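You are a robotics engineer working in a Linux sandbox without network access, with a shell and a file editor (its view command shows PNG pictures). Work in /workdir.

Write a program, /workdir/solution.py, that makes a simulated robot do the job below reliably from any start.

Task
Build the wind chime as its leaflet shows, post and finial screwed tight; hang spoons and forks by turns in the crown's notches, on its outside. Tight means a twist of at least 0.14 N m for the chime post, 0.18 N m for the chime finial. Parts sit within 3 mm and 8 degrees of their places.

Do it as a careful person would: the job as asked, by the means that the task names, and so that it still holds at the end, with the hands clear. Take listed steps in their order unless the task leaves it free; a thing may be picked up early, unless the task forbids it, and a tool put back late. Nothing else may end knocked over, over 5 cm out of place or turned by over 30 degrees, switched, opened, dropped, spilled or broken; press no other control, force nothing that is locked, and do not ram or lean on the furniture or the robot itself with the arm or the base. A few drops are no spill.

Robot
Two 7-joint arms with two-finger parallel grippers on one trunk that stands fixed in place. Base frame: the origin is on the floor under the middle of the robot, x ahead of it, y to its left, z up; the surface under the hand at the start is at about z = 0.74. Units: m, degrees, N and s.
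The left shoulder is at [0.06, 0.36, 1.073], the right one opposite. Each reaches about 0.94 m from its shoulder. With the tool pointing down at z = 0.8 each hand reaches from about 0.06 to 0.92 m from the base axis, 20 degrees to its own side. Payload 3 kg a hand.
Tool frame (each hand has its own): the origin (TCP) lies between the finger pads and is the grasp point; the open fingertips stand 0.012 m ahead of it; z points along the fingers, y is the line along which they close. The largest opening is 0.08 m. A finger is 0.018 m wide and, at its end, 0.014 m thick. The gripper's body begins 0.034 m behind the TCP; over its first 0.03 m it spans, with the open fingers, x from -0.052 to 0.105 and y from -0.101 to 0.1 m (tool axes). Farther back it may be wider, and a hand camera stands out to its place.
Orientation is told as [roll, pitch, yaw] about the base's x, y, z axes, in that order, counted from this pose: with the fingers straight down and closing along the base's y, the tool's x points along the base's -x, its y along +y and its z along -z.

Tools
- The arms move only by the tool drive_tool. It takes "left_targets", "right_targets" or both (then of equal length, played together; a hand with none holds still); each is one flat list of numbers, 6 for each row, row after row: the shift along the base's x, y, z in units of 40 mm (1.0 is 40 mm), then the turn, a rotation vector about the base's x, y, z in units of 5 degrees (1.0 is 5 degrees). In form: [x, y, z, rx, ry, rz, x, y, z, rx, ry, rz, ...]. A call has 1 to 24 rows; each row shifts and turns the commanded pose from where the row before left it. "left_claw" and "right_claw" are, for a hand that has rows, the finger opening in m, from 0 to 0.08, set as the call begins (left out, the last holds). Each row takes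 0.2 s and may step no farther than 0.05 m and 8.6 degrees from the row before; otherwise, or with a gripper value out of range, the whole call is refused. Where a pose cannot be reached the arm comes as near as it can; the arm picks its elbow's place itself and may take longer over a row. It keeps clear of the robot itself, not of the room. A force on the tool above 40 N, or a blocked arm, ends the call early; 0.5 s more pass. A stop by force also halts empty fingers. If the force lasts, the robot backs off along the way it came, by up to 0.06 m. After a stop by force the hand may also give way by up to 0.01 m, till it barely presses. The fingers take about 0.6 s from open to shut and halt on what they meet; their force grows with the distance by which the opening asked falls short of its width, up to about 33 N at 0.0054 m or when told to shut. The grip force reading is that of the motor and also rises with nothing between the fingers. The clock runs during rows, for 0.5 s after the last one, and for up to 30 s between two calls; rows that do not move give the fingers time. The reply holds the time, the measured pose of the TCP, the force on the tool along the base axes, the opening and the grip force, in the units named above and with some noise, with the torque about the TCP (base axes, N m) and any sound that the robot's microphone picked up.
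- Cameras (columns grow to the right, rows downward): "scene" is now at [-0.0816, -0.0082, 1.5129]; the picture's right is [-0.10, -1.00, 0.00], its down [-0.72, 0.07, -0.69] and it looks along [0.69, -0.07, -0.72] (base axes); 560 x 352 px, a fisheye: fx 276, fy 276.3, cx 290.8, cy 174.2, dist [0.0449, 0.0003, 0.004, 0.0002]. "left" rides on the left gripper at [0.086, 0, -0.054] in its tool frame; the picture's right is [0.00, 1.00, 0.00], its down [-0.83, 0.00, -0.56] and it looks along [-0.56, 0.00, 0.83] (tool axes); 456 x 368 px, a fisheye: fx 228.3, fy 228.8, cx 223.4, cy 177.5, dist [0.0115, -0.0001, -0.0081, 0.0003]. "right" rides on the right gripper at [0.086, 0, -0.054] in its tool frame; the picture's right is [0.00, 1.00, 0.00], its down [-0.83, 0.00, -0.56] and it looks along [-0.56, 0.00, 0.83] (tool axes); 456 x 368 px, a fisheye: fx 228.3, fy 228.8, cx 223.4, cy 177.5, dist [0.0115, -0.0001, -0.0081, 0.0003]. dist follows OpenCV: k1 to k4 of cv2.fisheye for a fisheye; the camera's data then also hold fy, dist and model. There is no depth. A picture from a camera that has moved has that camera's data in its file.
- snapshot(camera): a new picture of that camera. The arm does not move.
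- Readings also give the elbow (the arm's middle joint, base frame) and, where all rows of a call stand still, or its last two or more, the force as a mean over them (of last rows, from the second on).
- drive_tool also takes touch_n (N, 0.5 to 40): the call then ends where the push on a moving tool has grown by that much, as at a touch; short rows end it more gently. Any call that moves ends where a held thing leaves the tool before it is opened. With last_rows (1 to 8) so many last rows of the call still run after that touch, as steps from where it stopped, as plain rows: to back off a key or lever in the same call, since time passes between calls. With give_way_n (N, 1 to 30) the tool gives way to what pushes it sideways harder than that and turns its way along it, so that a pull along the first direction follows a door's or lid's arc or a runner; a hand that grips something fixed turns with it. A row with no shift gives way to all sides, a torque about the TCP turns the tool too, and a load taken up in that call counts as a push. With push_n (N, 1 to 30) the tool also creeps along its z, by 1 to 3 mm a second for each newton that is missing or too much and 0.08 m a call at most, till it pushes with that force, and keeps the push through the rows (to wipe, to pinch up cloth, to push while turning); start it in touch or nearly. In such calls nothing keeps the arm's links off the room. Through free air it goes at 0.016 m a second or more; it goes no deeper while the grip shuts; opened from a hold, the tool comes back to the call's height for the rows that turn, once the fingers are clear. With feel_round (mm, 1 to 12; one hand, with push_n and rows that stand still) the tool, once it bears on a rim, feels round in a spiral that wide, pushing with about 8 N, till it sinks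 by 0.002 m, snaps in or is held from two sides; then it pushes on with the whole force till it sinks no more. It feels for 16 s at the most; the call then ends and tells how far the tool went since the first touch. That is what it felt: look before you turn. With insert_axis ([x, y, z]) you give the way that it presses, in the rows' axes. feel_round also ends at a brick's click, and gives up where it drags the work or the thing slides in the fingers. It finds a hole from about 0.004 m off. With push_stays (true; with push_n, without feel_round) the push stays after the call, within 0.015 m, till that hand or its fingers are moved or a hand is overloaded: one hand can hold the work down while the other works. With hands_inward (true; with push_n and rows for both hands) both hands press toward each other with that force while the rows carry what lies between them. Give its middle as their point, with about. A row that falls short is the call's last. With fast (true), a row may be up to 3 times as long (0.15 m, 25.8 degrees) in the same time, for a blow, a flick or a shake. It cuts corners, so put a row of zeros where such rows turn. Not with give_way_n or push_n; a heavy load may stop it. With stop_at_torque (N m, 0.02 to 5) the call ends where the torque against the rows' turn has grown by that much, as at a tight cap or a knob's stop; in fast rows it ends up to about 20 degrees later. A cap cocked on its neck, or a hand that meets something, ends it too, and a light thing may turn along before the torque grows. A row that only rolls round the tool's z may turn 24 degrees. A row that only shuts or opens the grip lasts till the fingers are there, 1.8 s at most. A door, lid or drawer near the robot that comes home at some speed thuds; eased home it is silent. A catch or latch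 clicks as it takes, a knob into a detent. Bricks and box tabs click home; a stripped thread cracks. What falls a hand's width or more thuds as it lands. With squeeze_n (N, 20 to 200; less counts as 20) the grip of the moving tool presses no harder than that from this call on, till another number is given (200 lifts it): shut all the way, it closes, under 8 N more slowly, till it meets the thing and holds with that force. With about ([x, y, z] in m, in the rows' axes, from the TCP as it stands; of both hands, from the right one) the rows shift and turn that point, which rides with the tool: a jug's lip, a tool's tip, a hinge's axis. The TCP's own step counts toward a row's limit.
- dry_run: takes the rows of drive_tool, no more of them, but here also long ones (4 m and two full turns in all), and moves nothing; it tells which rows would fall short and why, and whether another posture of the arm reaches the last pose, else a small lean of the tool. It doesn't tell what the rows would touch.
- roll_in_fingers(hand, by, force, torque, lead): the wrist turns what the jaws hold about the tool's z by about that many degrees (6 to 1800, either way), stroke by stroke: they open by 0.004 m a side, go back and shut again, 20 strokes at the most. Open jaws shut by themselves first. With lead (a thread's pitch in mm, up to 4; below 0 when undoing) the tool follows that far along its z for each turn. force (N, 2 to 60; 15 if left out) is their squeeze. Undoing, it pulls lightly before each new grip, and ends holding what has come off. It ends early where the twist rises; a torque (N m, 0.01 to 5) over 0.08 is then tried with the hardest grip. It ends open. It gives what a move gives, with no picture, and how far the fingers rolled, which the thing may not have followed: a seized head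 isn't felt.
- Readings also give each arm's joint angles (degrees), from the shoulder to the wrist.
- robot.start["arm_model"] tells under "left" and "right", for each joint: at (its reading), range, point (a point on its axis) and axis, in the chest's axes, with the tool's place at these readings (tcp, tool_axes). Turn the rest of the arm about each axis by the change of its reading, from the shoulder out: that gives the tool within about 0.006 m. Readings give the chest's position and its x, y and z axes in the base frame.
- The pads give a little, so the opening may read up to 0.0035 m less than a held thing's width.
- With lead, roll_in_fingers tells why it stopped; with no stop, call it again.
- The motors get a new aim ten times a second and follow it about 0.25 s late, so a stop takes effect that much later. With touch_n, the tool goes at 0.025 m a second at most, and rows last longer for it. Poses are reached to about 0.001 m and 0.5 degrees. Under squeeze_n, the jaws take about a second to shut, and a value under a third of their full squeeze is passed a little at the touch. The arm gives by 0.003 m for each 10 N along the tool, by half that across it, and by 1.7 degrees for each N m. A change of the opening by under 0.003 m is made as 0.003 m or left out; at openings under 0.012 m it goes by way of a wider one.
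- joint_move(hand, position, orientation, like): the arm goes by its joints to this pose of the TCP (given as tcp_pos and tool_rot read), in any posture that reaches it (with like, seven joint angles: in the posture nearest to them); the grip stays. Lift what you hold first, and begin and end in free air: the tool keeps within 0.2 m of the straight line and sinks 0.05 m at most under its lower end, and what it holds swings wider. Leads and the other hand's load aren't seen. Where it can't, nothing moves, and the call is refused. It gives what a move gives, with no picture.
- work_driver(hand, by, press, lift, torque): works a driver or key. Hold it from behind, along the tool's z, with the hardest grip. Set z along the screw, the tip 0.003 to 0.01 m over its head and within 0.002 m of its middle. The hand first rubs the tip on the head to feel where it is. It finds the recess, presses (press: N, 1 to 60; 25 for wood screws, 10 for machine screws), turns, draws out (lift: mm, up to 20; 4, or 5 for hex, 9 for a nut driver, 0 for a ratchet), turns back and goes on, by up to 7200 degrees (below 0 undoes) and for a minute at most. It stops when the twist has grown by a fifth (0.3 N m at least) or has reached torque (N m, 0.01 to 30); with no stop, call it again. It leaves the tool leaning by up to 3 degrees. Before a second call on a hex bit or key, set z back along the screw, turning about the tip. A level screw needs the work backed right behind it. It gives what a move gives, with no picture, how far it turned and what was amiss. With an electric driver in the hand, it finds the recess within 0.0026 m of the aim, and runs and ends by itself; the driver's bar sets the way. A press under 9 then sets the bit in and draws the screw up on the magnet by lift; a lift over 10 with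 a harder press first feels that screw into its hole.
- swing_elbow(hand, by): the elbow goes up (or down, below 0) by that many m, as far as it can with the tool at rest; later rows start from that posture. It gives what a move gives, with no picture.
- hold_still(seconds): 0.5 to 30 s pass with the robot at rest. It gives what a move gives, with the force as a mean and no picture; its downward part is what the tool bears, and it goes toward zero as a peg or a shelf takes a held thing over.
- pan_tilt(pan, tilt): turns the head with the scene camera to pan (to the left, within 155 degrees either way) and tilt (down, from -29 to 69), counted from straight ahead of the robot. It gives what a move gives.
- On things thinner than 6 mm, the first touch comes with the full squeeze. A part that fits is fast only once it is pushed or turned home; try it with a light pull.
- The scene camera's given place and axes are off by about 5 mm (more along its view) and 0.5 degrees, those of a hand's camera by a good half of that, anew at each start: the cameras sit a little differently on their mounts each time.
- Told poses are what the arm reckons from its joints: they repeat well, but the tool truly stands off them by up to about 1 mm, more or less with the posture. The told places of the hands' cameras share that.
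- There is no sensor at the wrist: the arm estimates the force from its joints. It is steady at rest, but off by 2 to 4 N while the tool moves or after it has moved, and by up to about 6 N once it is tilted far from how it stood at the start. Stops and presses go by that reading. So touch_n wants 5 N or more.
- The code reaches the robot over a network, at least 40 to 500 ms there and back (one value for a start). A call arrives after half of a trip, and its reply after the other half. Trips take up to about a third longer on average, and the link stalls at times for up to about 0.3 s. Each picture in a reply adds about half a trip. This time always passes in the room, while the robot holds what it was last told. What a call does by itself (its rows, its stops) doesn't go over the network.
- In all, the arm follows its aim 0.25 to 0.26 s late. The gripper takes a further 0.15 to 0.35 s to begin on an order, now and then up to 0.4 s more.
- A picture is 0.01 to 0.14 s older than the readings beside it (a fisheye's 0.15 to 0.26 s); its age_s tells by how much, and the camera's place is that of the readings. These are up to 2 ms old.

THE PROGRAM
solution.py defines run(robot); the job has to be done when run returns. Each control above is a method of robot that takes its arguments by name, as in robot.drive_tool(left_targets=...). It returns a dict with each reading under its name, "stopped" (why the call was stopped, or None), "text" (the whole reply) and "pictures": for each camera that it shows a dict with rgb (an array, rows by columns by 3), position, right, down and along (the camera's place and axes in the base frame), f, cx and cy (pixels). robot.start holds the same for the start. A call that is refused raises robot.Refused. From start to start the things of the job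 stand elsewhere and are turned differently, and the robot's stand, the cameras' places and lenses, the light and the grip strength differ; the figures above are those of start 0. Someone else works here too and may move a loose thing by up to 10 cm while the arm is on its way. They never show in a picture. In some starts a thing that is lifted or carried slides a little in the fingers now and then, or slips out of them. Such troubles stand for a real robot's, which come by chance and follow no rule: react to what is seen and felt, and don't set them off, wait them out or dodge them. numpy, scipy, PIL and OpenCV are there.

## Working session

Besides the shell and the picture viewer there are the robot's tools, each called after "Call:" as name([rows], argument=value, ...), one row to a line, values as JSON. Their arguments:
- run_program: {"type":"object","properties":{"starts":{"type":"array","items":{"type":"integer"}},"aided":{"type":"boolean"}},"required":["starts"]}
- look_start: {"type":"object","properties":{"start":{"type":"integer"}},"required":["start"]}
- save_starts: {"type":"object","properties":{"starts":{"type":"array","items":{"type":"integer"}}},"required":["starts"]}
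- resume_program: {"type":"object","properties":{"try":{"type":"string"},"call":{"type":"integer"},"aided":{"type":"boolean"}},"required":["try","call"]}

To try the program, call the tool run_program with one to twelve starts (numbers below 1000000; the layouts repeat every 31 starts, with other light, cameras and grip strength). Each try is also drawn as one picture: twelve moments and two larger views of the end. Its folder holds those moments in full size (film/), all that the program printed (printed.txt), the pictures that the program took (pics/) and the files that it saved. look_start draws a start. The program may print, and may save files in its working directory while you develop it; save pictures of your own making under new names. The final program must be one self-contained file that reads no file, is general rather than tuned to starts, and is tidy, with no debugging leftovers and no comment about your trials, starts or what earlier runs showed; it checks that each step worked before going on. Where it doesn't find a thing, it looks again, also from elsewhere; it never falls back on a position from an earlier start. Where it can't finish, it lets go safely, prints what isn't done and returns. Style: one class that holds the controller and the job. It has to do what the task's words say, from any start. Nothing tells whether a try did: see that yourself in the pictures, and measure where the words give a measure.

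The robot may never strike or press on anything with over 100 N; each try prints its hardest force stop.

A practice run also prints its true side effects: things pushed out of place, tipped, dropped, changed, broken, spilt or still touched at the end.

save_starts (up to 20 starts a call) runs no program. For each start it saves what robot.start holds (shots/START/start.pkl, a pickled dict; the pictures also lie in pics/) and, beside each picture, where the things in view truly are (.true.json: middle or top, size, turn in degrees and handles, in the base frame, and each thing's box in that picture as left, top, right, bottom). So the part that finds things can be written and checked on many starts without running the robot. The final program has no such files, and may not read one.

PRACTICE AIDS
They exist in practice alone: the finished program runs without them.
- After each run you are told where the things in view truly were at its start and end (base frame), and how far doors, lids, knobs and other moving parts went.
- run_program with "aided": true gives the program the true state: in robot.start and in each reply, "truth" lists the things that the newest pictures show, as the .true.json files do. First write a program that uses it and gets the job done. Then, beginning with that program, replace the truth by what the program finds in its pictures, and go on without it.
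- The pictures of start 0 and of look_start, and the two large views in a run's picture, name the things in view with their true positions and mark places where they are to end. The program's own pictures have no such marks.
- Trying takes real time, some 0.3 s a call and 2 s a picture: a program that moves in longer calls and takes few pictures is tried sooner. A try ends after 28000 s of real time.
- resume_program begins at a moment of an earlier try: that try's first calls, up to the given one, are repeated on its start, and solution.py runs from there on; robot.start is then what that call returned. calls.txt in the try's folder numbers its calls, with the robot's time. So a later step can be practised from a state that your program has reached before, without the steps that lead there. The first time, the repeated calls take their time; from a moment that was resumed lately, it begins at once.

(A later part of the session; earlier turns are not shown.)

```bash
cd /workdir; cat src/e_robot.py
```

```text
# ---------------------------------------------------------------- the controller

SIDE = {"left": 1, "right": -1}
SURVEY = {"left": [(0.50, 0.33, 1.02, 0, 0), (0.50, 0.10, 1.0, 0, 0), (0.62, 0.2, 1.04, 0, -25)],
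          "right": [(0.48, -0.4, 1.0, 0, 0), (0.64, -0.36, 1.04, 0, -25), (0.48, -0.2, 1.0, 0, 0)]}
# Where the hands pass a spoon or fork to each other, and the heading from the right hand to the left.
MEETING, ACROSS = np.array([0.55, -0.08, 1.1]), 100
EMPTY = 0.0008  # the opening under which shut fingers hold nothing
WORK_AREA = (0.48, -0.6), (0.97, 0.55)
HOMES = {"board": ((0.55, -0.1), (0.95, 0.5)), "rack": ((0.55, -0.6), (0.95, -0.1))}
# What each hand has to find, what it first takes its bearings from, and its turned views as (yaw, y).
LOOKOUT = {"left": (["board", "crown", "foot", "tube", "disc", "bead 1", "bead 2", "post", "dome", "finial"],
                    ["board", "crown", "foot", "tube"], [(-60, 0.34), (60, 0.05)]),
           "right": (["rack"], ["foot", "rack"], [(60, -0.37), (-60, -0.12)])}


class WindChime:
    def __init__(self, robot):
        self.robot = robot
        self.reading = robot.start
        self.shoulder, self.mount, self.cloth, self.views = {}, {}, {}, {}
        for hand in SIDE:
            picture, (tcp, tool) = robot.start["pictures"][hand], self.pose(hand)
            axes = np.array([picture[key] for key in ("right", "down", "along")]) @ tool
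            self.mount[hand] = [(picture["position"] - tcp) @ tool, Rotation.from_matrix(axes).as_matrix()]
            self.shoulder[hand] = np.add(robot.start["chest position"], robot.start["arm_model"][hand]["point"][1])
        self.things = {}  # by name, in the base frame
        self.held = {}  # by hand, in the tool frame
        self.built = []  # the names of what sits on the foot
        self.racked = set(SLOTS)  # the names of what hangs in the rack
        self.lost = []  # the hands and names of what has slipped and is yet to be found
        self.vacated = []  # places and radii where the first pictures show things that may be moved
        self.misses = collections.Counter()  # by name, how often a fallen thing was reached for in vain
        self.notches = {}  # for each spoon and fork, the yaw at which the right hand hooks it on
        self.doubtful = {"finial"}  # the names of parts that may rest in any way
        self.studied = []  # the hands whose cameras are closely calibrated
        self.wall = min(self.pose("right")[0][1] - 0.11, -0.53)  # how far to the right the room is known to be free

    # ------------------------------------------------------------ moving

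    def pose(self, hand):
        tool = Rotation.from_euler("xyz", self.reading[hand + "_tool_rot"], degrees=True).as_matrix()
        return np.array(self.reading[hand + "_tcp_pos"]), tool @ FINGERS_DOWN

    def outward(self, hand, place):
        return bearing(place - self.shoulder[hand])

    def attitude(self, hand):
        """The hand's yaw, counted on as far as its wrist is wound, and its lean."""
        tcp, tool = self.pose(hand)
        forearm, bend, wrist = self.reading[hand + "_joint angles"][4:]
        wound = self.outward(hand, tcp) + SIDE[hand] * (wrist + forearm * np.cos(np.radians(bend)))
        yaw = wound + wrap(bearing(tool[:, 1]) - 90 - wound)
        return np.array([yaw, np.degrees(np.arctan2(tool[:, 2] @ heading(yaw), -tool[2, 2]))])

    def width(self, hand):
        return self.reading[hand + "_width"]

    def drive(self, hand, rows, width=None, **options):
        """Plays rows of shifts (m) and turns (degrees); tells whether they ran to their end without a touch."""
        goal = self.pose(hand)[0] + np.sum(rows, axis=0)[:3]
        rows = np.array(rows) / [0.04, 0.04, 0.04, 5, 5, 5]
        if width is not None and hand not in self.held:
            options[hand + "_claw"] = width
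        for first in range(0, len(rows), 24):
            options[hand + "_targets"] = rows[first:first + 24].ravel().tolist()
            self.reading = self.robot.drive_tool(**options)
            self.check_grip(hand)
            if "leant on" in self.reading["text"]:
                raise RuntimeError(f"the {hand} arm touches something")
            if "asked" in (self.reading["stopped"] or ""):
                return False
            if self.reading["stopped"]:
                raise RuntimeError(f"the {hand} hand met something")
        if np.linalg.norm(self.pose(hand)[0] - goal) > 0.012:
            raise RuntimeError(f"the {hand} arm fell short")
        return True

    def shift(self, hand, by, pace=0.01, **options):
        count = int(np.linalg.norm(by) / pace) + 1
        return self.drive(hand, [[*np.divide(by, count), 0, 0, 0]] * count + [[0] * 6], **options)

    def move(self, hand, place, attitude=None, point=np.zeros(3), pace=0.04, spin=7.0, **options):
        """Takes a point of the tool straight to a place while the hand turns to a yaw and lean."""
        (tcp, tool), first = self.pose(hand), self.attitude(hand)
        last = first if attitude is None else np.array(attitude, float)
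        slant, start = rotation_vector(tool @ stance(*first).T), tcp + tool @ point
        degrees = np.linalg.norm(last - first) + np.linalg.norm(slant)
        if hand in self.held:
            pace, spin = min(pace, 0.012), min(spin, 4)
        count = int(max(np.linalg.norm(place - start) / pace, degrees / spin)) + 1
        rows = []
        for share in np.linspace(0, 1, count + 1)[1:]:
            next_tool = turn(slant, 1 - share) @ stance(*(first + share * (last - first)))
            next_tcp = start + share * (place - start) - next_tool @ point
            rows.append([*(next_tcp - tcp), *rotation_vector(next_tool @ tool.T)])
            tcp, tool = next_tcp, next_tool
        return self.drive(hand, rows + [[0] * 6], **options)

    def settle(self, hand, place, attitude=None, point=np.zeros(3), **options):
        """Like move, and then takes out what the arm fell short."""
        if not self.move(hand, place, attitude, point, **options):
            return False
        for _ in range(3):
            tcp, tool = self.pose(hand)
            miss = place - tcp - tool @ point
            if np.hypot(np.linalg.norm(miss[:2]), miss[2] / 2) < 0.4 * MM:
                break
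            self.shift(hand, 0.7 * miss)
        return np.linalg.norm(miss) < 3 * MM

    def fingers(self, hand, width):
        self.drive(hand, [[0] * 6] * 5, width)

    def twist(self, hand):
        """Waits a moment; gives the torque on the tool about the vertical."""
        self.reading = self.robot.hold_still(seconds=1.0)
        return self.reading[hand + "_ft_torque"][2]

    # ------------------------------------------------------------ keeping clear

    def reaches(self, hand, place, tool, stretch=0.0):
        return np.linalg.norm(forearm(self.shoulder[hand], place, tool)[0] - self.shoulder[hand]) < 0.703 + stretch

    def bends_back(self, hand, place, tool):
        """Tells whether the wrist is straight or bent back; turning there would wind the forearm to its stop."""
        along = forearm(self.shoulder[hand], place, tool)[1]
        side = heading(self.outward(hand, place) + 90)
        return abs(tool[:, 2] @ side) < 0.26 and np.cross(along, tool[:, 2]) @ side < 0.2

    def floor(self, points, margin=0.001):
        """The height of the table, the board or the rack's base under points."""
        return TABLE + sum(height * (inside(self.things[name], points) > -margin)
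                           for name, height in (("board", 0.008), ("rack", 0.01)) if name in self.things)

    def obstacles(self, ignore=()):
        clouds = [surface(thing) - 0.003 * UP * (name == "board")
                  for name, thing in self.things.items() if name not in ignore]
        return np.vstack(clouds + [np.zeros((1, 3))])

    def boxes(self, hand, width):
        boxes = hand_boxes(width)
        if hand in self.held:
            points = surface(self.held[hand])
            slices = [points[points[:, 0] // 0.025 == k] for k in np.unique(points[:, 0] // 0.025)]
            boxes = np.vstack([boxes, [np.stack([part.min(0), part.max(0)], 1) for part in slices]])
        return boxes

    def off_wall(self, hand, boxes, tcp, tool):
        balls = forearm_balls(self.shoulder[hand], tcp, tool)
        return min(corners(boxes, tcp, tool)[:, 1].min(), balls[:, 1].min() - 0.05) - self.wall

    def room(self, hand, boxes, tcp, tool, points):
        """How far the hand and the forearm stay from the wall and the points."""
        ends, balls = corners(boxes, tcp, tool), forearm_balls(self.shoulder[hand], tcp, tool)
        if (ends[:, 2] < self.floor(ends, 0.004) + 0.0005).any():
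            return 0.0
        return min(gap(boxes, tcp, tool, points), self.off_wall(hand, boxes, tcp, tool) + 0.011,
                   spatial.distance.cdist(balls, points[points[:, 2] > 0.8]).min(initial=1) - 0.062)

    def headroom(self, hand, boxes, tcp, tool, points):
        """The least room on the way straight up."""
        return min(self.room(hand, boxes, tcp + rise * UP, tool, points) for rise in np.arange(0, 0.25, 0.02))

    def best_grip(self, hand, places, boxes, options, ignore=(), aslant=False):
        """Of the (yaw, lean) options, the one with most room at the places and above them, or else behind the tool.

        Gives it with a small shift of the grasp point that keeps the fingers off the floor and off edges.
        """
        points, best = self.obstacles(ignore), (-1, None)
        for (yaw, lean), back in itertools.product(options, (0, 0.003, -0.003)):
            tool, wound = stance(yaw, lean), yaw - self.outward(hand, places[0])
            ends = corners(boxes, places[0] - back * heading(yaw), tool)
            rise = max((self.floor(ends, 0.004) + 0.0015 - ends[:, 2]).max(), 0)
            offset = rise * UP - back * heading(yaw)
            cost = 1e-5 * abs(wound) + 1e-4 * abs(lean) + abs(back) + rise
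            if rise > places[0][2] - ends[::len(boxes), 2].min() - 0.0025 or not -115 < -SIDE[hand] * wound < 205 or 0.014 - cost < best[0]:
                continue
            out = -tool[:, 2] if aslant else UP
            if all(self.reaches(hand, place + h * out, tool, 0.008 * aslant) and not self.bends_back(hand, place + h * out, tool) * aslant
                   for place in places for h in (0, 0.08)):
                room = min(self.room(hand, boxes, place + offset + h * out, tool, points)
                           for place in places for h in (0, 0.02, 0.05, 0.09, 0.14))
                if room > 0.003 and min(room, 0.014) - cost > best[0]:
                    best = min(room, 0.014) - cost, ((yaw, lean), offset)
        return best[1]

    def all_round(self, hand, place, leans):
        return [(self.outward(hand, place) + SIDE[hand] * a, lean) for a in range(-190, 101, 10) for lean in leans]

    def ceiling(self, hand, way):
        """How high the hand gets over a waypoint (place and attitude); 0 if it is out of reach."""
        return next((z for z in np.arange(1.35, 0.75, -0.01)
                     if self.reaches(hand, at_height(way, z), stance(*way[3:]))), 0)

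    def route(self, hand, place, attitude, width):
        """Waypoints that lead from above the hand to above a pose, over or round all things."""
        tcp = self.pose(hand)[0]
        first, last = np.r_[tcp, self.attitude(hand)], np.r_[place, attitude]
        boxes, points = self.boxes(hand, max(self.width(hand), width or 0)), self.obstacles()
        detours = [[first + share * (last - first) + np.r_[far * heading(bearing(place - tcp) + aside), 0, 0]]
                   for far in (0.08, 0.18) for aside in range(0, 360, 45) for share in (0.5, 0.9, 0.1)]
        detours.sort(key=lambda via: apart(via[0], first) + apart(via[0], last))
        for margin, via in itertools.product((0.015, 0.004), [[]] + detours):
            ways = np.array([first, *via, last])
            lowest, highest = ways[:, 2].copy(), np.array([self.ceiling(hand, way) for way in ways])
            if not highest[1:-1].all():
                continue
            for level in np.arange(lowest.max(), max(highest.max(), lowest.max()) + 0.01, 0.015):
                ways[:, 2] = np.maximum(np.minimum(level, highest), lowest)
                path = ((way[:3], stance(*way[3:])) for a, b in zip(ways, ways[1:])
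                        for way in np.linspace(a, b, int(np.abs((b - a) / (0.02, 0.02, 0.02, 8, 8)).max()) + 2))
                if all(self.reaches(hand, *pose, 0.012) and not self.bends_back(hand, *pose)
                       and self.room(hand, boxes, *pose, points) > margin for pose in path):
                    return list(ways)
        raise RuntimeError(f"the {hand} hand finds no free way")

    def travel(self, hand, place, attitude, width=None):
        """Goes to a pose over and round all things."""
        for way in self.route(hand, place, attitude, width) + [np.r_[place, attitude]]:
            if np.any(np.abs(way - np.r_[self.pose(hand)[0], self.attitude(hand)]) > [0.002, 0.002, 0.002, 1, 1]):
                self.move(hand, way[:3], way[3:], width=width)

    def hover(self, hand, place, attitude, width=None):
        """Goes as near to a pose as it is free and within reach."""
        boxes, points, tool = self.boxes(hand, width or self.width(hand)), self.obstacles(), stance(*attitude)
        place = np.array(place, float)
        for _ in range(100):
            if self.off_wall(hand, boxes, place, tool) < 0.005:
                place[1] += 0.005
            elif not self.reaches(hand, place, tool):
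                place -= 0.01 * heading(self.outward(hand, place))
            elif self.room(hand, boxes, place, tool, points) < 0.015:
                place += 0.01 * UP
            else:
                break
        self.travel(hand, place, attitude, width)

    def askew(self, hand):
        """How far the upper arm or the forearm is twisted; that grows as the hand goes round."""
        angles = np.abs(self.reading[hand + "_joint angles"])
        return max(angles[2], angles[4] - 30)

    def raise_elbow(self, hand):
        """Brings the elbow back over the arm if it has swung aside, so that the forearm is where it is reckoned."""
        if self.askew(hand) > 25:
            self.reading = self.robot.swing_elbow(hand=hand, by=0.1)

    def park(self, hand):
        """Takes an empty hand out of the way; it goes the last bit by its joints, to get the elbow over the arm."""
        side = SIDE[hand]
        places = [[0.42, max(0.45 * side, self.wall + 0.13), 1.05]]
        if hand in self.held or np.linalg.norm(self.pose(hand)[0] - places[0]) < 0.02:
            return
        try:
            self.travel(hand, np.array([0.5, 0.34 * side, 1.07]), (0, 0))
        except RuntimeError:
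            if self.pose(hand)[0][2] < 1.06:
                raise
        if self.askew(hand) > 50:
            places.insert(0, [0.5, 0.3 * side, 1.15])
            self.move(hand, np.array(places[0]))
        for place in places:
            wound = -side * self.outward(hand, place)
            self.reading = self.robot.joint_move(hand=hand, position=place, orientation=[0, 0, 0],
                                                 like=[wound, -30, 0, 150, 0, 60, wound])

    # ------------------------------------------------------------ seeing

    def look(self, hand):
        picture = self.robot.snapshot(camera=hand)["pictures"][hand]
        return make_view(picture, *self.pose(hand), self.width(hand), self.mount[hand], self.cloth.get(hand))

    def overview(self, hand):
        self.park(hand)
        views = []
        for x, y, z, yaw, lean in SURVEY[hand]:
            self.hover(hand, (x, y, z), (yaw, lean))
            views.append(self.look(hand))
        self.cloth.setdefault(hand, np.median([view["cloth"] for view in views], axis=0))
        return views

    def look_round(self, hand, place):
        """Three views of what lies under a place, from round about it."""
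        views = []
        for wound in (-130, -40, 50):
            yaw = self.outward(hand, place) + SIDE[hand] * wound
            self.hover(hand, place + 0.02 * heading(yaw), (yaw, 0), 0.08)
            views.append(self.look(hand))
        return views

    def note(self, name, thing):
        """Keeps a thing's place, and with it that of whatever stands on it."""
        if name == "foot":
            for other in self.built:
                self.things[other]["place"] = self.things[other]["place"] + thing["place"] - self.things[name]["place"]
        if name == "rack":
            for other in self.racked:
                self.things[other] = in_rack(thing, other)
        self.things[name] = thing

    def guesses(self, views, kind, low, high, fallen):
        """How and where between two corners a thing may rest, and how well the colours speak for that."""
        shape = SHAPES[kind]
        if shape["colour"] == "wood":
            for place, yaw, score in oblong_candidates(views, shape, low, high, 5):
                yield new_thing(kind, place, yaw), score
            return
        for place, score in round_candidates(views, shape, low, high, 5):
            for guess in upright_guesses(kind, at_height(place, self.floor(place))):
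                yield guess, score
        if fallen and "half" in shape:
            for place, yaw, score in oblong_candidates(views, shape, np.maximum(low, (0, -0.3)), high, 3):
                for toward in (yaw, yaw + 180):
                    yield tipped(new_thing(kind, place), toward, 92 if kind == "post" else 90, self.floor(place)), score

    def identify(self, views, name, low, high, fallen=False, least=0.55):
        """Looks for a thing between two corners, where no other is known; tells whether it is there."""
        kind, best = name.split()[0], (least, None)
        others = [thing for other, thing in self.things.items()
                  if other != name and "rings" in thing["shape"] and "rings" in SHAPES[kind]
                  and (not fallen or other == "foot" or thing["shape"]["colour"] == SHAPES[kind]["colour"])]
        for guess, score in self.guesses(views, kind, low, high, fallen):
            if any(apart(surface(guess).mean(0), thing["place"]) < radius_of(thing) + 0.008 for thing in others):
                continue
            if kind == "finial":
                thing = finial_pose(views, guess, guess["place"][2], True)
            else:
                thing = relocate(views, guess, 5, 1.5, *looseness(guess), count=7 if "wires" in guess["shape"] else 19)
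            if kind in ("post", "tube"):
                axis = np.linspace(point_of(thing, 0.01), point_of(thing, 2 * thing["shape"]["half"][0] - 0.01), 20)
                total, seen = colour_plan(views, thing["shape"]["colour"], axis[None])
                score = total.sum() / (seen.sum() + 5) - 0.3 * (not stands(thing))
            merit = thing["support"] + 0.5 * score
            print("   cand", name, guess["place"].round(3), round(float(score), 2), round(thing["support"], 2), thing["axes"][:, 2].round(2))  # DEV
            if merit > best[0]:
                best = merit, thing
        if best[1]:
            self.note(name, best[1])
        return best[1] is not None

    def search(self, hand, name):
        """Finds a thing anew: first round where it was, then all over the table."""
        if name in self.racked:
            name = "rack"
        if name in SLOTS:
            return self.find_fallen(name)
        if name.split()[0] in TILTS:
            self.doubtful.add(name)
        if name in self.things:
            middle, views = self.things[name]["place"], []
            yaw = self.outward(hand, middle)
            for aside in (-0.06, 0.06):
                self.hover(hand, at_height(middle, 1.0) - 0.06 * heading(yaw) + aside * heading(yaw + 90), (yaw, 0))
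                views.append(self.look(hand))
            least = {"finial": 0.4, "post": 0.6, "rack": 0.6, "board": 0.6}.get(name, 0.8)
            if self.identify(views, name, middle[:2] - 0.14, middle[:2] + 0.14, True, least):
                return
        for eye in sorted(SIDE, key=lambda other: other != hand):
            if eye != hand:
                self.park(hand)
            found = self.identify(self.overview(eye), name, *WORK_AREA, True)
            if eye != hand:
                self.park(eye)
            if found:
                return
        raise RuntimeError(f"the {name} is not to be found")

    def fallen_pieces(self, views, name, middle, reach):
        """How a spoon or fork may have come to rest within some reach of a place, the likeliest first."""
        kind = name.split()[0]
        guesses = list(leaning_guesses(kind, self.things["rack"]))
        for place, yaw, _ in oblong_candidates(views, SHAPES[kind], middle[:2] - reach, middle[:2] + reach, 4):
            guesses += lying_guesses(kind, at_height(place, self.floor(place)), yaw)
        guesses = [guess for guess in guesses
                   if apart(middle_of(guess), middle) < 1.5 * reach and apart(middle_of(guess), self.shoulder["right"]) < 0.83]
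        return [piece for piece in fallen_poses(views, guesses)
                if all(np.linalg.norm(middle_of(piece) - middle_of(self.things[other])) > 0.02 for other in self.racked)]

    def find_fallen(self, name):
        """Finds a spoon or fork that hangs nowhere: first round where it was, then all over the table."""
        middle = at_height(middle_of(self.things[name]), TABLE)
        self.things[name] = toppled(name.split()[0], middle, 0, 90, 0)
        for reach in (0.2, 0.5):
            views = self.look_round("right", at_height(middle, 0.97)) if reach < 0.5 else self.overview("right")
            for guess in self.fallen_pieces(views, name, middle, reach)[:3]:
                print("  guess", middle_of(guess), round(guess["merit"], 2), attitude_along(guess))  # DEV
                self.things[name] = guess
                close = self.look_round("right", middle_of(guess) + 0.09 * UP)
                for piece in self.fallen_pieces(close, name, middle_of(guess), 0.04)[:1]:
                    print("  fallen", middle_of(piece), round(piece["merit"], 2), attitude_along(piece))  # DEV
                    self.things[name] = piece
                    if piece["merit"] > 0.68:
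                        return
        self.things[name] = toppled(name.split()[0], middle, 0, 90, 0)
        raise RuntimeError(f"the {name} is not to be found")

    def study(self, name):
        """Sees from three sides, close by, how a part rests, if that is in doubt."""
        for _ in range(3):
            if name not in self.doubtful:
                return
            thing = self.things[name]
            middle = point_of(thing, KNURL) if name == "finial" else middle_of(thing)
            views = self.look_round("left", middle + (0.045 if thing["kind"] in ("finial", "bead") else 0.07) * UP)
            floors = np.unique(self.floor(middle + np.array([0.006 * heading(a) for a in range(0, 360, 45)])))
            thing = max((resting_pose(views, thing, floor) for floor in floors), key=lambda other: other["support"])
            print("  study", name, thing["place"], round(bearing(thing["axes"][:, 2])), round(np.degrees(np.arccos(thing["axes"][2, 2]))), round(thing["support"], 2))  # DEV
            if thing["support"] > (0.5 if name == "finial" else 0.4):
                self.things[name] = thing
                self.doubtful.remove(name)
            else:
                self.search("left", name)

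    def follow(self, views, thing):
        """Fits a loose thing anew as the hand comes nearer; its support tells whether it is still there."""
        if "views" in thing:
            there = overlap([colour_window(views[-1], "brass", point_of(thing, KNURL))], thing) ** 2
            return dict(finial_pose(thing["views"] + views, thing, thing["floor"], False), support=there)
        if len(views) == 1:
            return relocate(views, thing, 3, 0.7, *looseness(thing))
        return relocate(views, thing, 2, 0.7, *looseness(thing), count=7, lifts=(0, -2.5, 2.5))

    def grounded(self, thing):
        """A thing as it was seen, but no lower than the table or the board lets it be."""
        points = surface(thing)
        return dict(thing, place=thing["place"] + max(np.min(self.floor(points)) - points[:, 2].min(), 0) * UP)

    def calibrate(self, hand, views, names):
        """Finds how the hand's camera truly sits, from things seen with the hand turned variously."""
        names, mount = [name for name in names if name in self.things], list(self.mount[hand])
        things = [dict(self.things[name]) for name in names]
        for name, thing in zip(names, things):
            thing["place"] = at_height(thing["place"], TABLE if name == "rack" else self.floor(thing["place"]))
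            thing["slack"] = slack_of(6, 0.3, 0, looseness(thing)[1])
        fit(views, things, (6, 5, 4, 3, 3, 2, 2, 1.5), mount)
        print("mount", hand, (mount[0] * 1000).round(2), [round(t["support"], 2) for t in things], things[0]["place"])  # DEV
        if max((thing["support"] for thing in things), default=0) < 0.5:
            return False
        self.mount[hand] = mount
        for name, thing in zip(names, things):
            self.note(name, thing)
        return True

    def find_wall(self, views):
        """Takes the wall to stand where the cloth ends on the right."""
        grid = ground_grid((0.58, -0.9), (0.95, -0.3), 0.005) + TABLE * UP
        cloth, seen = colour_plan(views, "cloth", grid)
        self.wall = min(grid[0, np.cumsum(0.5 - cloth.sum(0) / (seen.sum(0) + 1)).argmax() + 1, 1], -0.53)
        print("wall", self.wall)  # DEV

    def survey(self):
        """Finds all things of the job."""
        for hand in SIDE:
            self.move(hand, at_height(self.pose(hand)[0], 1.08), width=0.08)
        self.park("right")
        for hand, (names, marks, extra) in LOOKOUT.items():
            views = self.views[hand] = self.overview(hand)
            for name in marks:
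                if name not in self.things:
                    self.identify(views, name, *HOMES.get(name, WORK_AREA))
            for yaw, y in extra:
                self.hover(hand, (0.66, y, 1.04), (yaw, 0))
                views.append(self.look(hand))
            self.calibrate(hand, views, marks[hand == "left":])
            for name in names:
                if name not in self.things or name == "board":
                    if not self.identify(views, name, *HOMES.get(name, WORK_AREA)):
                        self.search(hand, name)
            if hand == "right":
                self.find_wall(views)
            self.park(hand)
        self.vacated = [(self.things["foot"]["place"], 0.078), (self.things["finial"]["place"], 0.04)]
```

```bash
cd /workdir; sed -n 1,470p src/f_job.py
```

```text
    # ------------------------------------------------------------ taking hold and letting go

    def in_hand(self, hand):
        return carried(self.held[hand], *self.pose(hand))

    def note_held(self, hand, thing):
        """Keeps how a thing lies in the hand; the fingers have centred it."""
        tcp, tool = self.pose(hand)
        held = dict(without(thing, "fallen", "laid"), place=(thing["place"] - tcp) @ tool, axes=tool.T @ thing["axes"])
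        held["axes"] = turn(np.cross(held["axes"][:, 2], (0, 1, 0)), -np.degrees(held["axes"][1, 2])) @ held["axes"]
        held["place"] = (grasp_point(thing) - tcp) @ tool * (1, 0, 1) - grasp_point(held) + held["place"]
        self.held[hand] = held

    def holds(self, hand, thing):
        return self.width(hand) > EMPTY and abs(self.width(hand) + 0.001 - grip_of(thing)[1]) < 0.0035

    def check_grip(self, hand):
        """Notices when a held thing has left the fingers or has turned in them."""
        held = self.held.get(hand)
        if held is None or self.holds(hand, held):
            return
        self.reading = self.robot.hold_still(seconds=1.0)
        if self.width(hand) > EMPTY and apart(self.pose(hand)[0], self.things.get("foot", self.in_hand(hand))["place"]) > 0.03:
            held["grip"] = grip_of(held)[0], self.width(hand) + 0.001
            raise RuntimeError(f"the {held['name']} has turned in the fingers")
        self.lost.append((hand, self.let_go(hand)))
        raise RuntimeError(f"the {held['name']} slipped out of the fingers")

    def let_go(self, hand):
        """Counts the held thing among the others again; gives its name."""
        thing = self.in_hand(hand)
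        if thing.pop("views", None):
            self.doubtful.add("finial")
        del self.held[hand]
        self.things[thing["name"]] = without(thing, "grip")
        return thing["name"]

    def release(self, hand):
        name = self.let_go(hand)
        self.fingers(hand, self.width(hand) + 0.014)
        return name

    def close_in(self, hand, name, plan):
        """Brings the open fingers round a thing, watching it; tells whether they got there."""
        self.study(name)
        if self.askew(hand) > 35:
            self.park(hand)
        thing, views = self.things[name], []
        grip = plan(thing)
        if grip is None:
            return False
        self.hover(hand, grasp_point(thing) + 0.075 * UP, grip[0], 0.08)
        if "fallen" in thing:
            self.raise_elbow(hand)
        for rise in (0.03, 0, None):
            views.append(self.look(hand))
            thing = self.follow(views, thing)
            print("  close", name, thing["place"].round(4), thing["axes"][:, 2].round(3), round(thing["support"], 2))  # DEV
            if thing["support"] < (0.27 if "fallen" in thing else 0.35):
                break
            self.note(name, self.grounded(thing))
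            place = grasp_point(self.things[name]) + grip[1]
            if rise is None:
                return self.settle(hand, place, pace=0.002)
            options = dict(pace=0.005, touch_n=7) if rise == 0 else {}
            if not self.move(hand, place + rise * UP, grip[0], width=opening_for(thing), **options):
                break
        self.shift(hand, 0.04 * UP)
        return False

    def shut(self, hand, name):
        """Shuts the fingers; round a lying spoon or fork they first go down till they touch."""
        if name in SLOTS and self.pose(hand)[0][2] < TABLE + 0.03:
            self.shift(hand, -0.006 * UP, pace=0.0006, touch_n=5)
        self.fingers(hand, 0)

    def grasp(self, hand, name, plan):
        """Shuts the fingers on a thing; `plan` gives the grip for the thing as it was last seen."""
        for _ in range(3):
            if self.close_in(hand, name, plan):
                self.shut(hand, name)
                if self.holds(hand, self.things[name]):
                    self.note_held(hand, dict(self.things.pop(name), name=name))
                    return
                self.fingers(hand, opening_for(self.things[name]))
                self.shift(hand, 0.04 * UP)
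            self.search(hand, name)
        raise RuntimeError(f"the {name} could not be grasped")

    def check_held(self, hand, least=0.0):
        """Sees how the held thing has slid or pivoted in the fingers; a change under `least` does not count."""
        before, (tcp, tool) = self.in_hand(hand), self.pose(hand)
        thing = held_pose(self.look(hand), before)
        print("  held", ((thing["place"] - before["place"]) * 1000).round(1), rotation_vector(thing["axes"] @ before["axes"].T).round(1), round(thing["support"], 2))  # DEV
        if thing["support"] > 0.35 and np.linalg.norm(thing["place"] - before["place"]) >= least:
            self.held[hand] = dict(thing, place=(thing["place"] - tcp) @ tool, axes=tool.T @ thing["axes"])

    def free_ground(self):
        """A grid on the table, and how far from each place the bare cloth reaches."""
        grid = ground_grid((0.42, -0.4), (0.96, 0.6), GRID) + TABLE * UP
        cloth, seen = colour_plan(self.views["left"] + self.views["right"], "cloth", grid)
        free = ndimage.binary_fill_holes(ndimage.median_filter(cloth > 0.3 * seen, 3))
        for place, radius in self.vacated:
            free |= np.linalg.norm(grid - place, axis=-1) < radius
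        free &= (inside(self.things["board"], grid) < 0) & (inside(self.things["rack"], grid) < 0)
        return grid, ndimage.distance_transform_edt(np.pad(free, 1))[1:-1, 1:-1] * GRID

    def put_down(self, hand, chime):
        """Sets what a hand holds on a free patch away from the chime, fit to be taken up again."""
        held = self.held[hand]
        name, lean = held["name"], laying_lean(held, self.attitude(hand)[1])
        (grid, cloth), others = self.free_ground(), spatial.cKDTree(self.obstacles(["board"])[:, :2])
        ground = np.maximum(cloth, inside(self.things["board"], grid))
        spots = grid[::3, ::3].reshape(-1, 3)
        free = np.min([ground[::3, ::3].ravel(), others.query(spots[:, :2])[0], np.linalg.norm(spots - chime, axis=1) / 2 - 0.06,
                       0.8 - np.linalg.norm((spots - self.shoulder[hand])[:, :2], axis=1)], axis=0)
        lowest = (surface(held) @ stance(0, lean).T)[:, 2].min()
        loose = [other for other in ("post", *STACK) if other not in self.built]

        def lies_well(laid):
            points = surface(laid)[:, :2]
            if others.query(points)[0].min() < 0.005:
                return False
            if name in SLOTS:
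                on_ground = ndimage.map_coordinates(ground, (points - grid[0, 0, :2]).T / GRID, order=1).min() > 0.005
                return on_ground and self.piece_grip(name, dict(without(laid, "grip"), fallen=True))
            return "grip" in laid or stands(laid) or self.part_grip(laid, loose)

        for spot in spots[np.argsort(-free)[:120:3]]:
            place = at_height(spot, self.floor(spot) - lowest + 0.002)
            options = [way for way in self.all_round(hand, place, [lean])[::2] if lies_well(carried(held, place, stance(*way)))]
            grip = self.best_grip(hand, [place], hand_boxes(opening_for(held)), options)
            if grip:
                self.hover(hand, place + 0.03 * UP, grip[0])
                self.move(hand, place + 0.004 * UP, grip[0], pace=0.004, touch_n=8)
                self.shift(hand, -0.008 * UP, pace=0.001, touch_n=5)
                self.things[self.release(hand)]["laid"] = True
                if "grip" in held or name in SLOTS:
                    self.lost.append((hand, name))
                self.shift(hand, 0.04 * UP)
                return
        raise RuntimeError(f"there is no room to set down the {name}")

    def draw_out(self, hand):
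        """Lifts a held thing a little and draws it out from under whatever is over it."""
        self.shift(hand, 0.012 * UP, pace=0.004)
        (tcp, tool), boxes, points = self.pose(hand), self.boxes(hand, self.width(hand)), self.obstacles()

        def merit(way):
            room = min(self.headroom(hand, boxes, tcp + way, tool, points),
                       *(self.room(hand, boxes, tcp + share * way, tool, points) for share in (0.3, 0.5, 0.75)))
            return min(room, 0.008) * self.reaches(hand, tcp + way + 0.1 * UP, tool) - 0.02 * np.linalg.norm(way)

        self.shift(hand, max((far * heading(a) for far in (0, 0.03, 0.06, 0.1) for a in range(0, 360, 20)), key=merit))

    def pinch_ways(self, name):
        """The ways in which either hand can get its fingers round a fallen thing: hand, grip, opening, pose."""
        thing, hands = self.things[name], sorted(SIDE, reverse=name in SLOTS)
        for hand, (grip, opening, yaws) in itertools.product(hands, pinches(thing)):
            place = grasp_point(dict(thing, grip=grip))
            place[2] = max(place[2], self.floor(place) + 0.0055)
            options = list(itertools.product(yaws, range(-42, 25, 6)))
            way = self.best_grip(hand, [place], hand_boxes(opening), options, [name], True)
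            if way:
                yield hand, grip, opening, place + way[1], way[0]

    def fetch(self, name, chime):
        """Pinches a fallen thing that is hemmed in and lays it on a free patch; after a miss it tries another way."""
        ways = list(itertools.islice(self.pinch_ways(name), self.misses[name] + 1))
        if not ways:
            self.lost.append(("right" if name in SLOTS else "left", name))
            raise RuntimeError(f"the {name} is out of reach")
        hand, grip, opening, place, attitude = ways[-1]
        print("  pinch", hand, grip, opening, place, attitude)  # DEV
        out = -stance(*attitude)[:, 2]
        self.misses[name] += 1
        for other in SIDE:
            self.park(other)
        self.lost.append((hand, name))
        self.hover(hand, place + 0.14 * out, attitude, opening)
        self.move(hand, place + 0.14 * out)
        self.raise_elbow(hand)
        self.move(hand, place + 0.03 * out, pace=0.02)
        self.settle(hand, place, pace=0.004, touch_n=7)
        self.shut(hand, name)
        if self.width(hand) < EMPTY:
            raise RuntimeError(f"the {hand} hand misses the {name}")
        self.lost.pop()
        self.note_held(hand, dict(self.things.pop(name), name=name, grip=(grip[0], self.width(hand) + 0.001)))
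        self.draw_out(hand)
        self.put_down(hand, chime)
        self.misses[name] = 0
        self.park(hand)
        self.find_lost()

    def part_grip(self, thing, ignore, leans=(0,)):
        """A grip of the left hand in which a standing, tipped or lying part can be held upright."""
        options = self.all_round("left", thing["place"], leans)
        if thing["kind"] == "crown":
            options = [(yaw + wrap(bearing(thing["axes"][:, 0]) + 22.5 - yaw, 45), lean) for yaw, lean in options]
        if not stands(thing):
            toward, tilt = bearing(thing["axes"][:, 2]), np.degrees(np.arccos(thing["axes"][2, 2]))
            options = [(toward + 180 * k, max(lean - tilt * (-1) ** k, -46))
                       for k in range(-2, 3) for lean in (leans if tilt < 45 else [44]) if -56 < lean - tilt * (-1) ** k < 40]
        return self.best_grip("left", [grasp_point(thing)], hand_boxes(opening_for(thing)), options, ignore)

    def aside_grip(self, thing, ignore):
        """A grip of the left hand in which a part can be set down again, standing or lying level."""
        options = self.all_round("left", thing["place"], (0, 10, 20))
        if not stands(thing):
            droop = -np.degrees(np.arcsin(thing["axes"][2, 2]))
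            options = [(bearing(thing["axes"][:, 2]) + 180 * k, lean) for k in range(-2, 3)
                       for lean in range(-36, 25, 6) if -40 < lean + droop * (-1) ** k < 18]
        return self.best_grip("left", [grasp_point(thing)], hand_boxes(opening_for(thing)), options, ignore)

    def make_room(self, name, plan, chime):
        """Lays aside another part if that is in the way of a grip; tells whether the grip can be had."""
        self.study(name)
        thing = self.things[name]
        if plan(thing, [name]):
            return True
        for other in reversed(STACK):
            if other not in self.built and plan(thing, [name, other]):
                self.lay_aside(other, chime)
                return True
        return False

    def lay_aside(self, name, chime):
        self.study(name)
        if not self.aside_grip(self.things[name], [name]):
            return self.fetch(name, chime)
        self.grasp("left", name, lambda thing: self.aside_grip(thing, [name]))
        self.shift("left", 0.03 * UP)
        self.put_down("left", chime)

    # ------------------------------------------------------------ the foot

    def spot_margins(self):
        """Places on the table, and by what margin the foot could be pulled to each and built on there."""
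        (grid, free), rack = self.free_ground(), self.things["rack"]
        free = free - 0.07
        way = np.linspace(self.things["foot"]["place"], grid, 12)[2:]
        way = ndimage.map_coordinates(free, np.moveaxis((way - grid[0, 0])[..., :2] / GRID, -1, 0), order=1).min(0)
        left, right = (np.linalg.norm((grid - self.shoulder[hand])[..., :2], axis=-1) for hand in SIDE)
        beside_rack = np.linalg.norm(grid - rack["place"] - rack["axes"] @ (-0.04, 0.195, 0), axis=-1)
        margins = [2 * free, 6 * way, 0.775 - left, 0.69 - right, (beside_rack - 0.08) / 2, (-inside(rack, grid) - 0.09) / 2]
        return grid.reshape(-1, 3), np.min(margins, axis=0).ravel()

    def slide_foot(self, spot):
        """Pulls the foot by its stud toward a spot, if it can be with a finger behind the stud."""
        def plan(foot):
            start = grasp_point(foot)
            way = (at_height(spot, start[2]) - start) * (1 if across else min(1, 0.05 / apart(spot, start)))
            options = self.all_round(hand, start, (0, 10, 20, 26))
            options = [o for o in options if not across or abs(wrap(o[0] - bearing(way) - 90, 180)) < 16]
            return self.best_grip(hand, np.linspace(start, start + way, 4), hand_boxes(opening_for(foot)), options, ["foot"])

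        for across, hand in itertools.product((True, False), ("right", "left")):
            if plan(self.things["foot"]):
                if not self.study_foot(hand):
                    return
                self.grasp(hand, "foot", plan)
                way = at_height(spot - self.in_hand(hand)["place"], 0)
                self.shift(hand, 0.002 * UP)
                self.shift(hand, way * (1 if across else min(1, 0.05 / np.linalg.norm(way))), pace=0.008)
                self.release(hand)
                self.shift(hand, 0.07 * UP, pace=0.03)
                self.things["foot"] = new_thing("foot", at_height(self.things["foot"]["place"], TABLE))
                if not self.chime_in_place(self.look(hand)):
                    self.search(hand, "foot")
                self.park(hand)
                return
        raise RuntimeError("the foot's stud is out of reach")

    def chime_in_place(self, view):
        """Tells whether the foot is within a centimetre of where it was, and follows it if it has shifted."""
        before = self.things["foot"]
        foot = dict(before, behind=[self.things[name] for name in self.built if name in STACK])
        foot = relocate([view], foot, 3, 0.1, count=37)
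        print("  chime", ((foot["place"] - before["place"]) * 1000).round(1), round(foot["support"], 2))  # DEV
        if foot["support"] > 0.35 and apart(foot["place"], before["place"]) > 0.0025:
            self.note("foot", dict(before, place=at_height(foot["place"], before["place"][2])))
        return foot["support"] > 0.35

    def study_foot(self, hand):
        """Calibrates a hand's camera closely on the foot, unless that is done; looks for a foot that has gone."""
        if hand in self.studied:
            return True
        foot, views = self.things["foot"]["place"], []
        for wound, lean, back in ((-70, 0, 0), (0, 0, 0), (70, 0, 0), (0, 30, 0.05)):
            yaw = self.outward(hand, foot) + wound
            self.hover(hand, foot + 0.085 * UP - back * heading(yaw), (yaw, lean), 0.08)
            views.append(self.look(hand))
        if self.calibrate(hand, views, ["foot"]):
            self.studied.append(hand)
        else:
            self.search(hand, "foot")
            self.park(hand)
        return hand in self.studied

    def clear_way(self, spot):
        """Lays aside what is in the foot's way to a spot, and the finial if it would lie under the chime."""
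        way = np.linspace(self.things["foot"]["place"], spot, 12)[:, :2]
        for name in STACK:
            points = surface(self.things[name])[:, None, :2]
            crowded = name == "finial" and apart(self.things[name]["place"], spot) < 0.18
            if crowded or np.linalg.norm(points - way, axis=-1).min() < 0.074:
                if self.make_room(name, self.aside_grip, spot):
                    self.lay_aside(name, spot)
                self.park("left")

    def place_foot(self):
        """Brings the foot to where both hands can work all round it."""
        for _ in range(10):
            foot = self.things["foot"]["place"]
            spots, merit = self.spot_margins()
            spot = spots[merit.argmax()]
            print("spot", spot, merit.max().round(3), apart(spot, self.shoulder["right"]))  # DEV
            if merit[np.linalg.norm(spots - foot, axis=1).argmin()] < min(merit.max() - 0.012, 0.01):
                self.clear_way(spot)
                self.slide_foot(spot)
                continue
            for hand in ("right", "left"):
                self.study_foot(hand)
                self.park(hand)
            if len(self.studied) == 2 and apart(foot, self.things["foot"]["place"]) < 0.01:
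                return self.clear_way(self.things["foot"]["place"])
        raise RuntimeError("the foot does not stay where it can be built on")

    # ------------------------------------------------------------ threading

    def take_part(self, name, height):
        """Lifts a part with the left hand so that it can be held upright at a height over the foot."""
        foot = self.things["foot"]["place"]
        over = foot + (height + 0.025 + GRIPS[name.split()[0]][0] * MM) * UP
        yaw = self.outward("left", over)
        leans = [lean for lean in (0, 8, 16, 24, 28) if self.reaches("left", over, stance(yaw, lean))]

        def plan(thing, ignore=(name,)):
            return self.part_grip(thing, ignore, leans)

        if "left" not in self.held:
            for _ in range(3):
                if self.make_room(name, plan, foot):
                    break
                self.make_room(name, self.aside_grip, foot)
                self.lay_aside(name, foot)
            self.grasp("left", name, plan)
            part, (tcp, tool) = self.in_hand("left"), self.pose("left")
            if name in ("post", "tube") and stands(part):
                self.things.setdefault("peg of the " + name, new_thing("peg", part["place"]))
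            elif name == "post":
                heel = part["place"] - 0.012 * UP
                self.move("left", heel, self.upright(self.attitude("left")[0]), (heel - tcp) @ tool)
            self.shift("left", 0.03 * UP)
        yaw -= 45 * (self.upright(yaw)[1] > 35)
        self.carry_near("left", self.upright(yaw))
        self.check_held("left")
        return yaw

    def carry_near(self, hand, attitude):
        """Carries the held thing toward the chime as low as it can, so that it would not fall far."""
        tcp, foot = self.pose(hand)[0], self.things["foot"]["place"]
        self.hover(hand, tcp + max(apart(tcp, foot) - 0.19, 0) * heading(bearing(foot - tcp)), attitude)

    def upright(self, yaw):
        """The attitude at which the part in the left hand stands upright."""
        return yaw, righting_lean(self.held["left"])

    def sight_tip(self, yaw, height, length):
        """Looks at the stud or the post's tip from two sides, past the next part in the hand."""
        attitude, held = self.upright(yaw), self.held["left"]
        tool = stance(*attitude)

        def hidden(tcp):
            shaft = np.linspace(point_of(foot, height), point_of(foot, height - length / 2), 8)
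            return hidden_by(carried(held, tcp, tool), shaft, tcp + tool @ self.mount["left"][0]).sum()

        for _ in range(3):
            foot, views = self.things["foot"], []
            shape = dict(profile=lathe((3.7, (height - length) / MM), (3.7, height / MM))) if length else foot["shape"]
            for side in (1, -1):
                offsets = MM * np.multiply([(0, 55, 25), (-40, 55, 25), (30, 55, 25), (-20, 105, 0)], (1, side, 1))
                places = point_of(foot, height) - tool @ held["place"] + offsets @ turn(UP, yaw).T
                self.hover("left", min(places, key=hidden), attitude)
                views.append(dict(self.look("left"), behind=[self.in_hand("left")] * bool(length)))
            tip = refit(views, relocate(views, dict(foot, shape=shape), 2.5, 0.7, count=37), 1, 0.7, reaches=(1.5, 1.5))
            print("  tip", tip["place"].round(4), round(tip["support"], 2))  # DEV
            if tip["support"] > 0.35:
                self.note("foot", dict(foot, place=at_height(tip["place"], foot["place"][2])))
                self.check_held("left", 0.0015)
                return point_of(self.things["foot"], height)
            self.search("left", "foot")
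        raise RuntimeError("the chime is not to be seen")

    def peck(self, tip, attitude, level, offsets):
        """Lowers the held part's bore past an edge at a level under the tip, trying places round about."""
        held, axes = self.held["left"], turn(UP, attitude[0])
        for way in offsets:
            aim = tip + axes @ way + (0.0045 - level) * UP
            self.settle("left", aim, None if level or way.any() else attitude, held["place"], pace=0.006)
            self.shift("left", -0.011 * UP, pace=0.001, touch_n=5)
            reached = self.in_hand("left")["place"]
            print("  peck", level, (way[:2] * 1000).round(1), ((reached - tip) @ axes * 1000).round(1), self.reading["left_wrist_force"], bool(self.reading["stopped"]))  # DEV
            depth = tip[2] - level - reached[2]
            if depth > 0.0043:
                return at_height(reached, tip[2])
            if depth < -0.0025 and not level:  # the part hangs lower in the fingers than it seemed
                held["place"] = held["place"] + (depth + 0.0015) * UP @ self.pose("left")[1]
            self.shift("left", (aim[2] - self.in_hand("left")["place"][2]) * UP)
        self.shift("left", 0.03 * UP)
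        raise RuntimeError(f"the {held['name']} does not go on")

    def thread(self, name, height, length):
        """Puts a part's bore over the stud or the post's tip; gives the tip and the hand's attitude."""
        yaw = self.take_part(name, height)
        tip = self.sight_tip(yaw, height, length)
        attitude = self.upright(yaw)
        self.move("left", tip + 0.02 * UP, attitude, self.held["left"]["place"])
        return self.peck(tip, attitude, 0, 0.0009 * np.array(LATTICE)), attitude

    def set_on_thread(self, name, height, length):
        """Stands the post or the finial on the first turn of its thread."""
        tip = self.thread(name, height, length)[0]
        self.shift("left", (tip[2] - 0.012 - self.in_hand("left")["place"][2]) * UP, pace=0.001, touch_n=5)
        print("  sunk", (tip - self.in_hand("left")["place"]) * 1000)  # DEV
        if tip[2] - self.in_hand("left")["place"][2] > 0.0108:
            self.shift("left", 0.03 * UP)
            raise RuntimeError(f"the {name} misses its thread")
        self.release("left")
        self.shift("left", -0.05 * self.pose("left")[1][:, 2])
        self.build_in(name)

    def build_in(self, name):
        """Counts a part as sitting on its seat."""
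        yaw = bearing(self.things[name]["axes"][:, 0])
        self.things[name] = new_thing(name.split()[0], point_of(self.things["foot"], SEATS[name] * MM), yaw)
        if name not in self.built:
            self.built.append(name)

    def find_on_post(self, hand, name):
        """Looks for a part at its seat and where it may catch above; tells whether it is on the chime."""
        foot, kind = self.things["foot"], name.split()[0]
        yaw = self.outward(hand, foot["place"])
        self.hover(hand, point_of(foot, POST_TOP + 0.03) - 0.05 * heading(yaw), (yaw, 0), 0.08)
        view = self.look(hand)
        if not self.chime_in_place(view):
            self.search(hand, "foot")
            raise RuntimeError("the chime has been moved")
        foot, seat = self.things["foot"], SEATS[name] * MM
        fits = [refit([view], guess, 1, 3, 0.5 * (kind == "post"), looseness(guess)[1], (5, 4, 3, 2, 2))
                for height in (seat, POST_TOP - LEDGE, POST_TOP)[:1 if kind == "post" else 3]
                for guess in upright_guesses(kind, point_of(foot, height))]
        merits = [part["support"] + 0.5 * min(tint(view, part), 0.4) for part in fits]
        part, there = fits[np.argmax(merits)], max(merits) > 0.57
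        print("  seat", name, ((part["place"] - point_of(foot, seat)) * 1000).round(1), round(part["support"], 2), np.round(merits, 2)[:6])  # DEV
        if name in self.built:
            self.built.remove(name)
        if there:
            self.things[name] = part
            if part["place"][2] < point_of(foot, seat + 0.012)[2]:
                self.build_in(name)
        return there

    def stack_part(self, name):
        """Slides a part down the post to its seat."""
        if name in self.built:
            return
        seat = STACK[name] * MM
```

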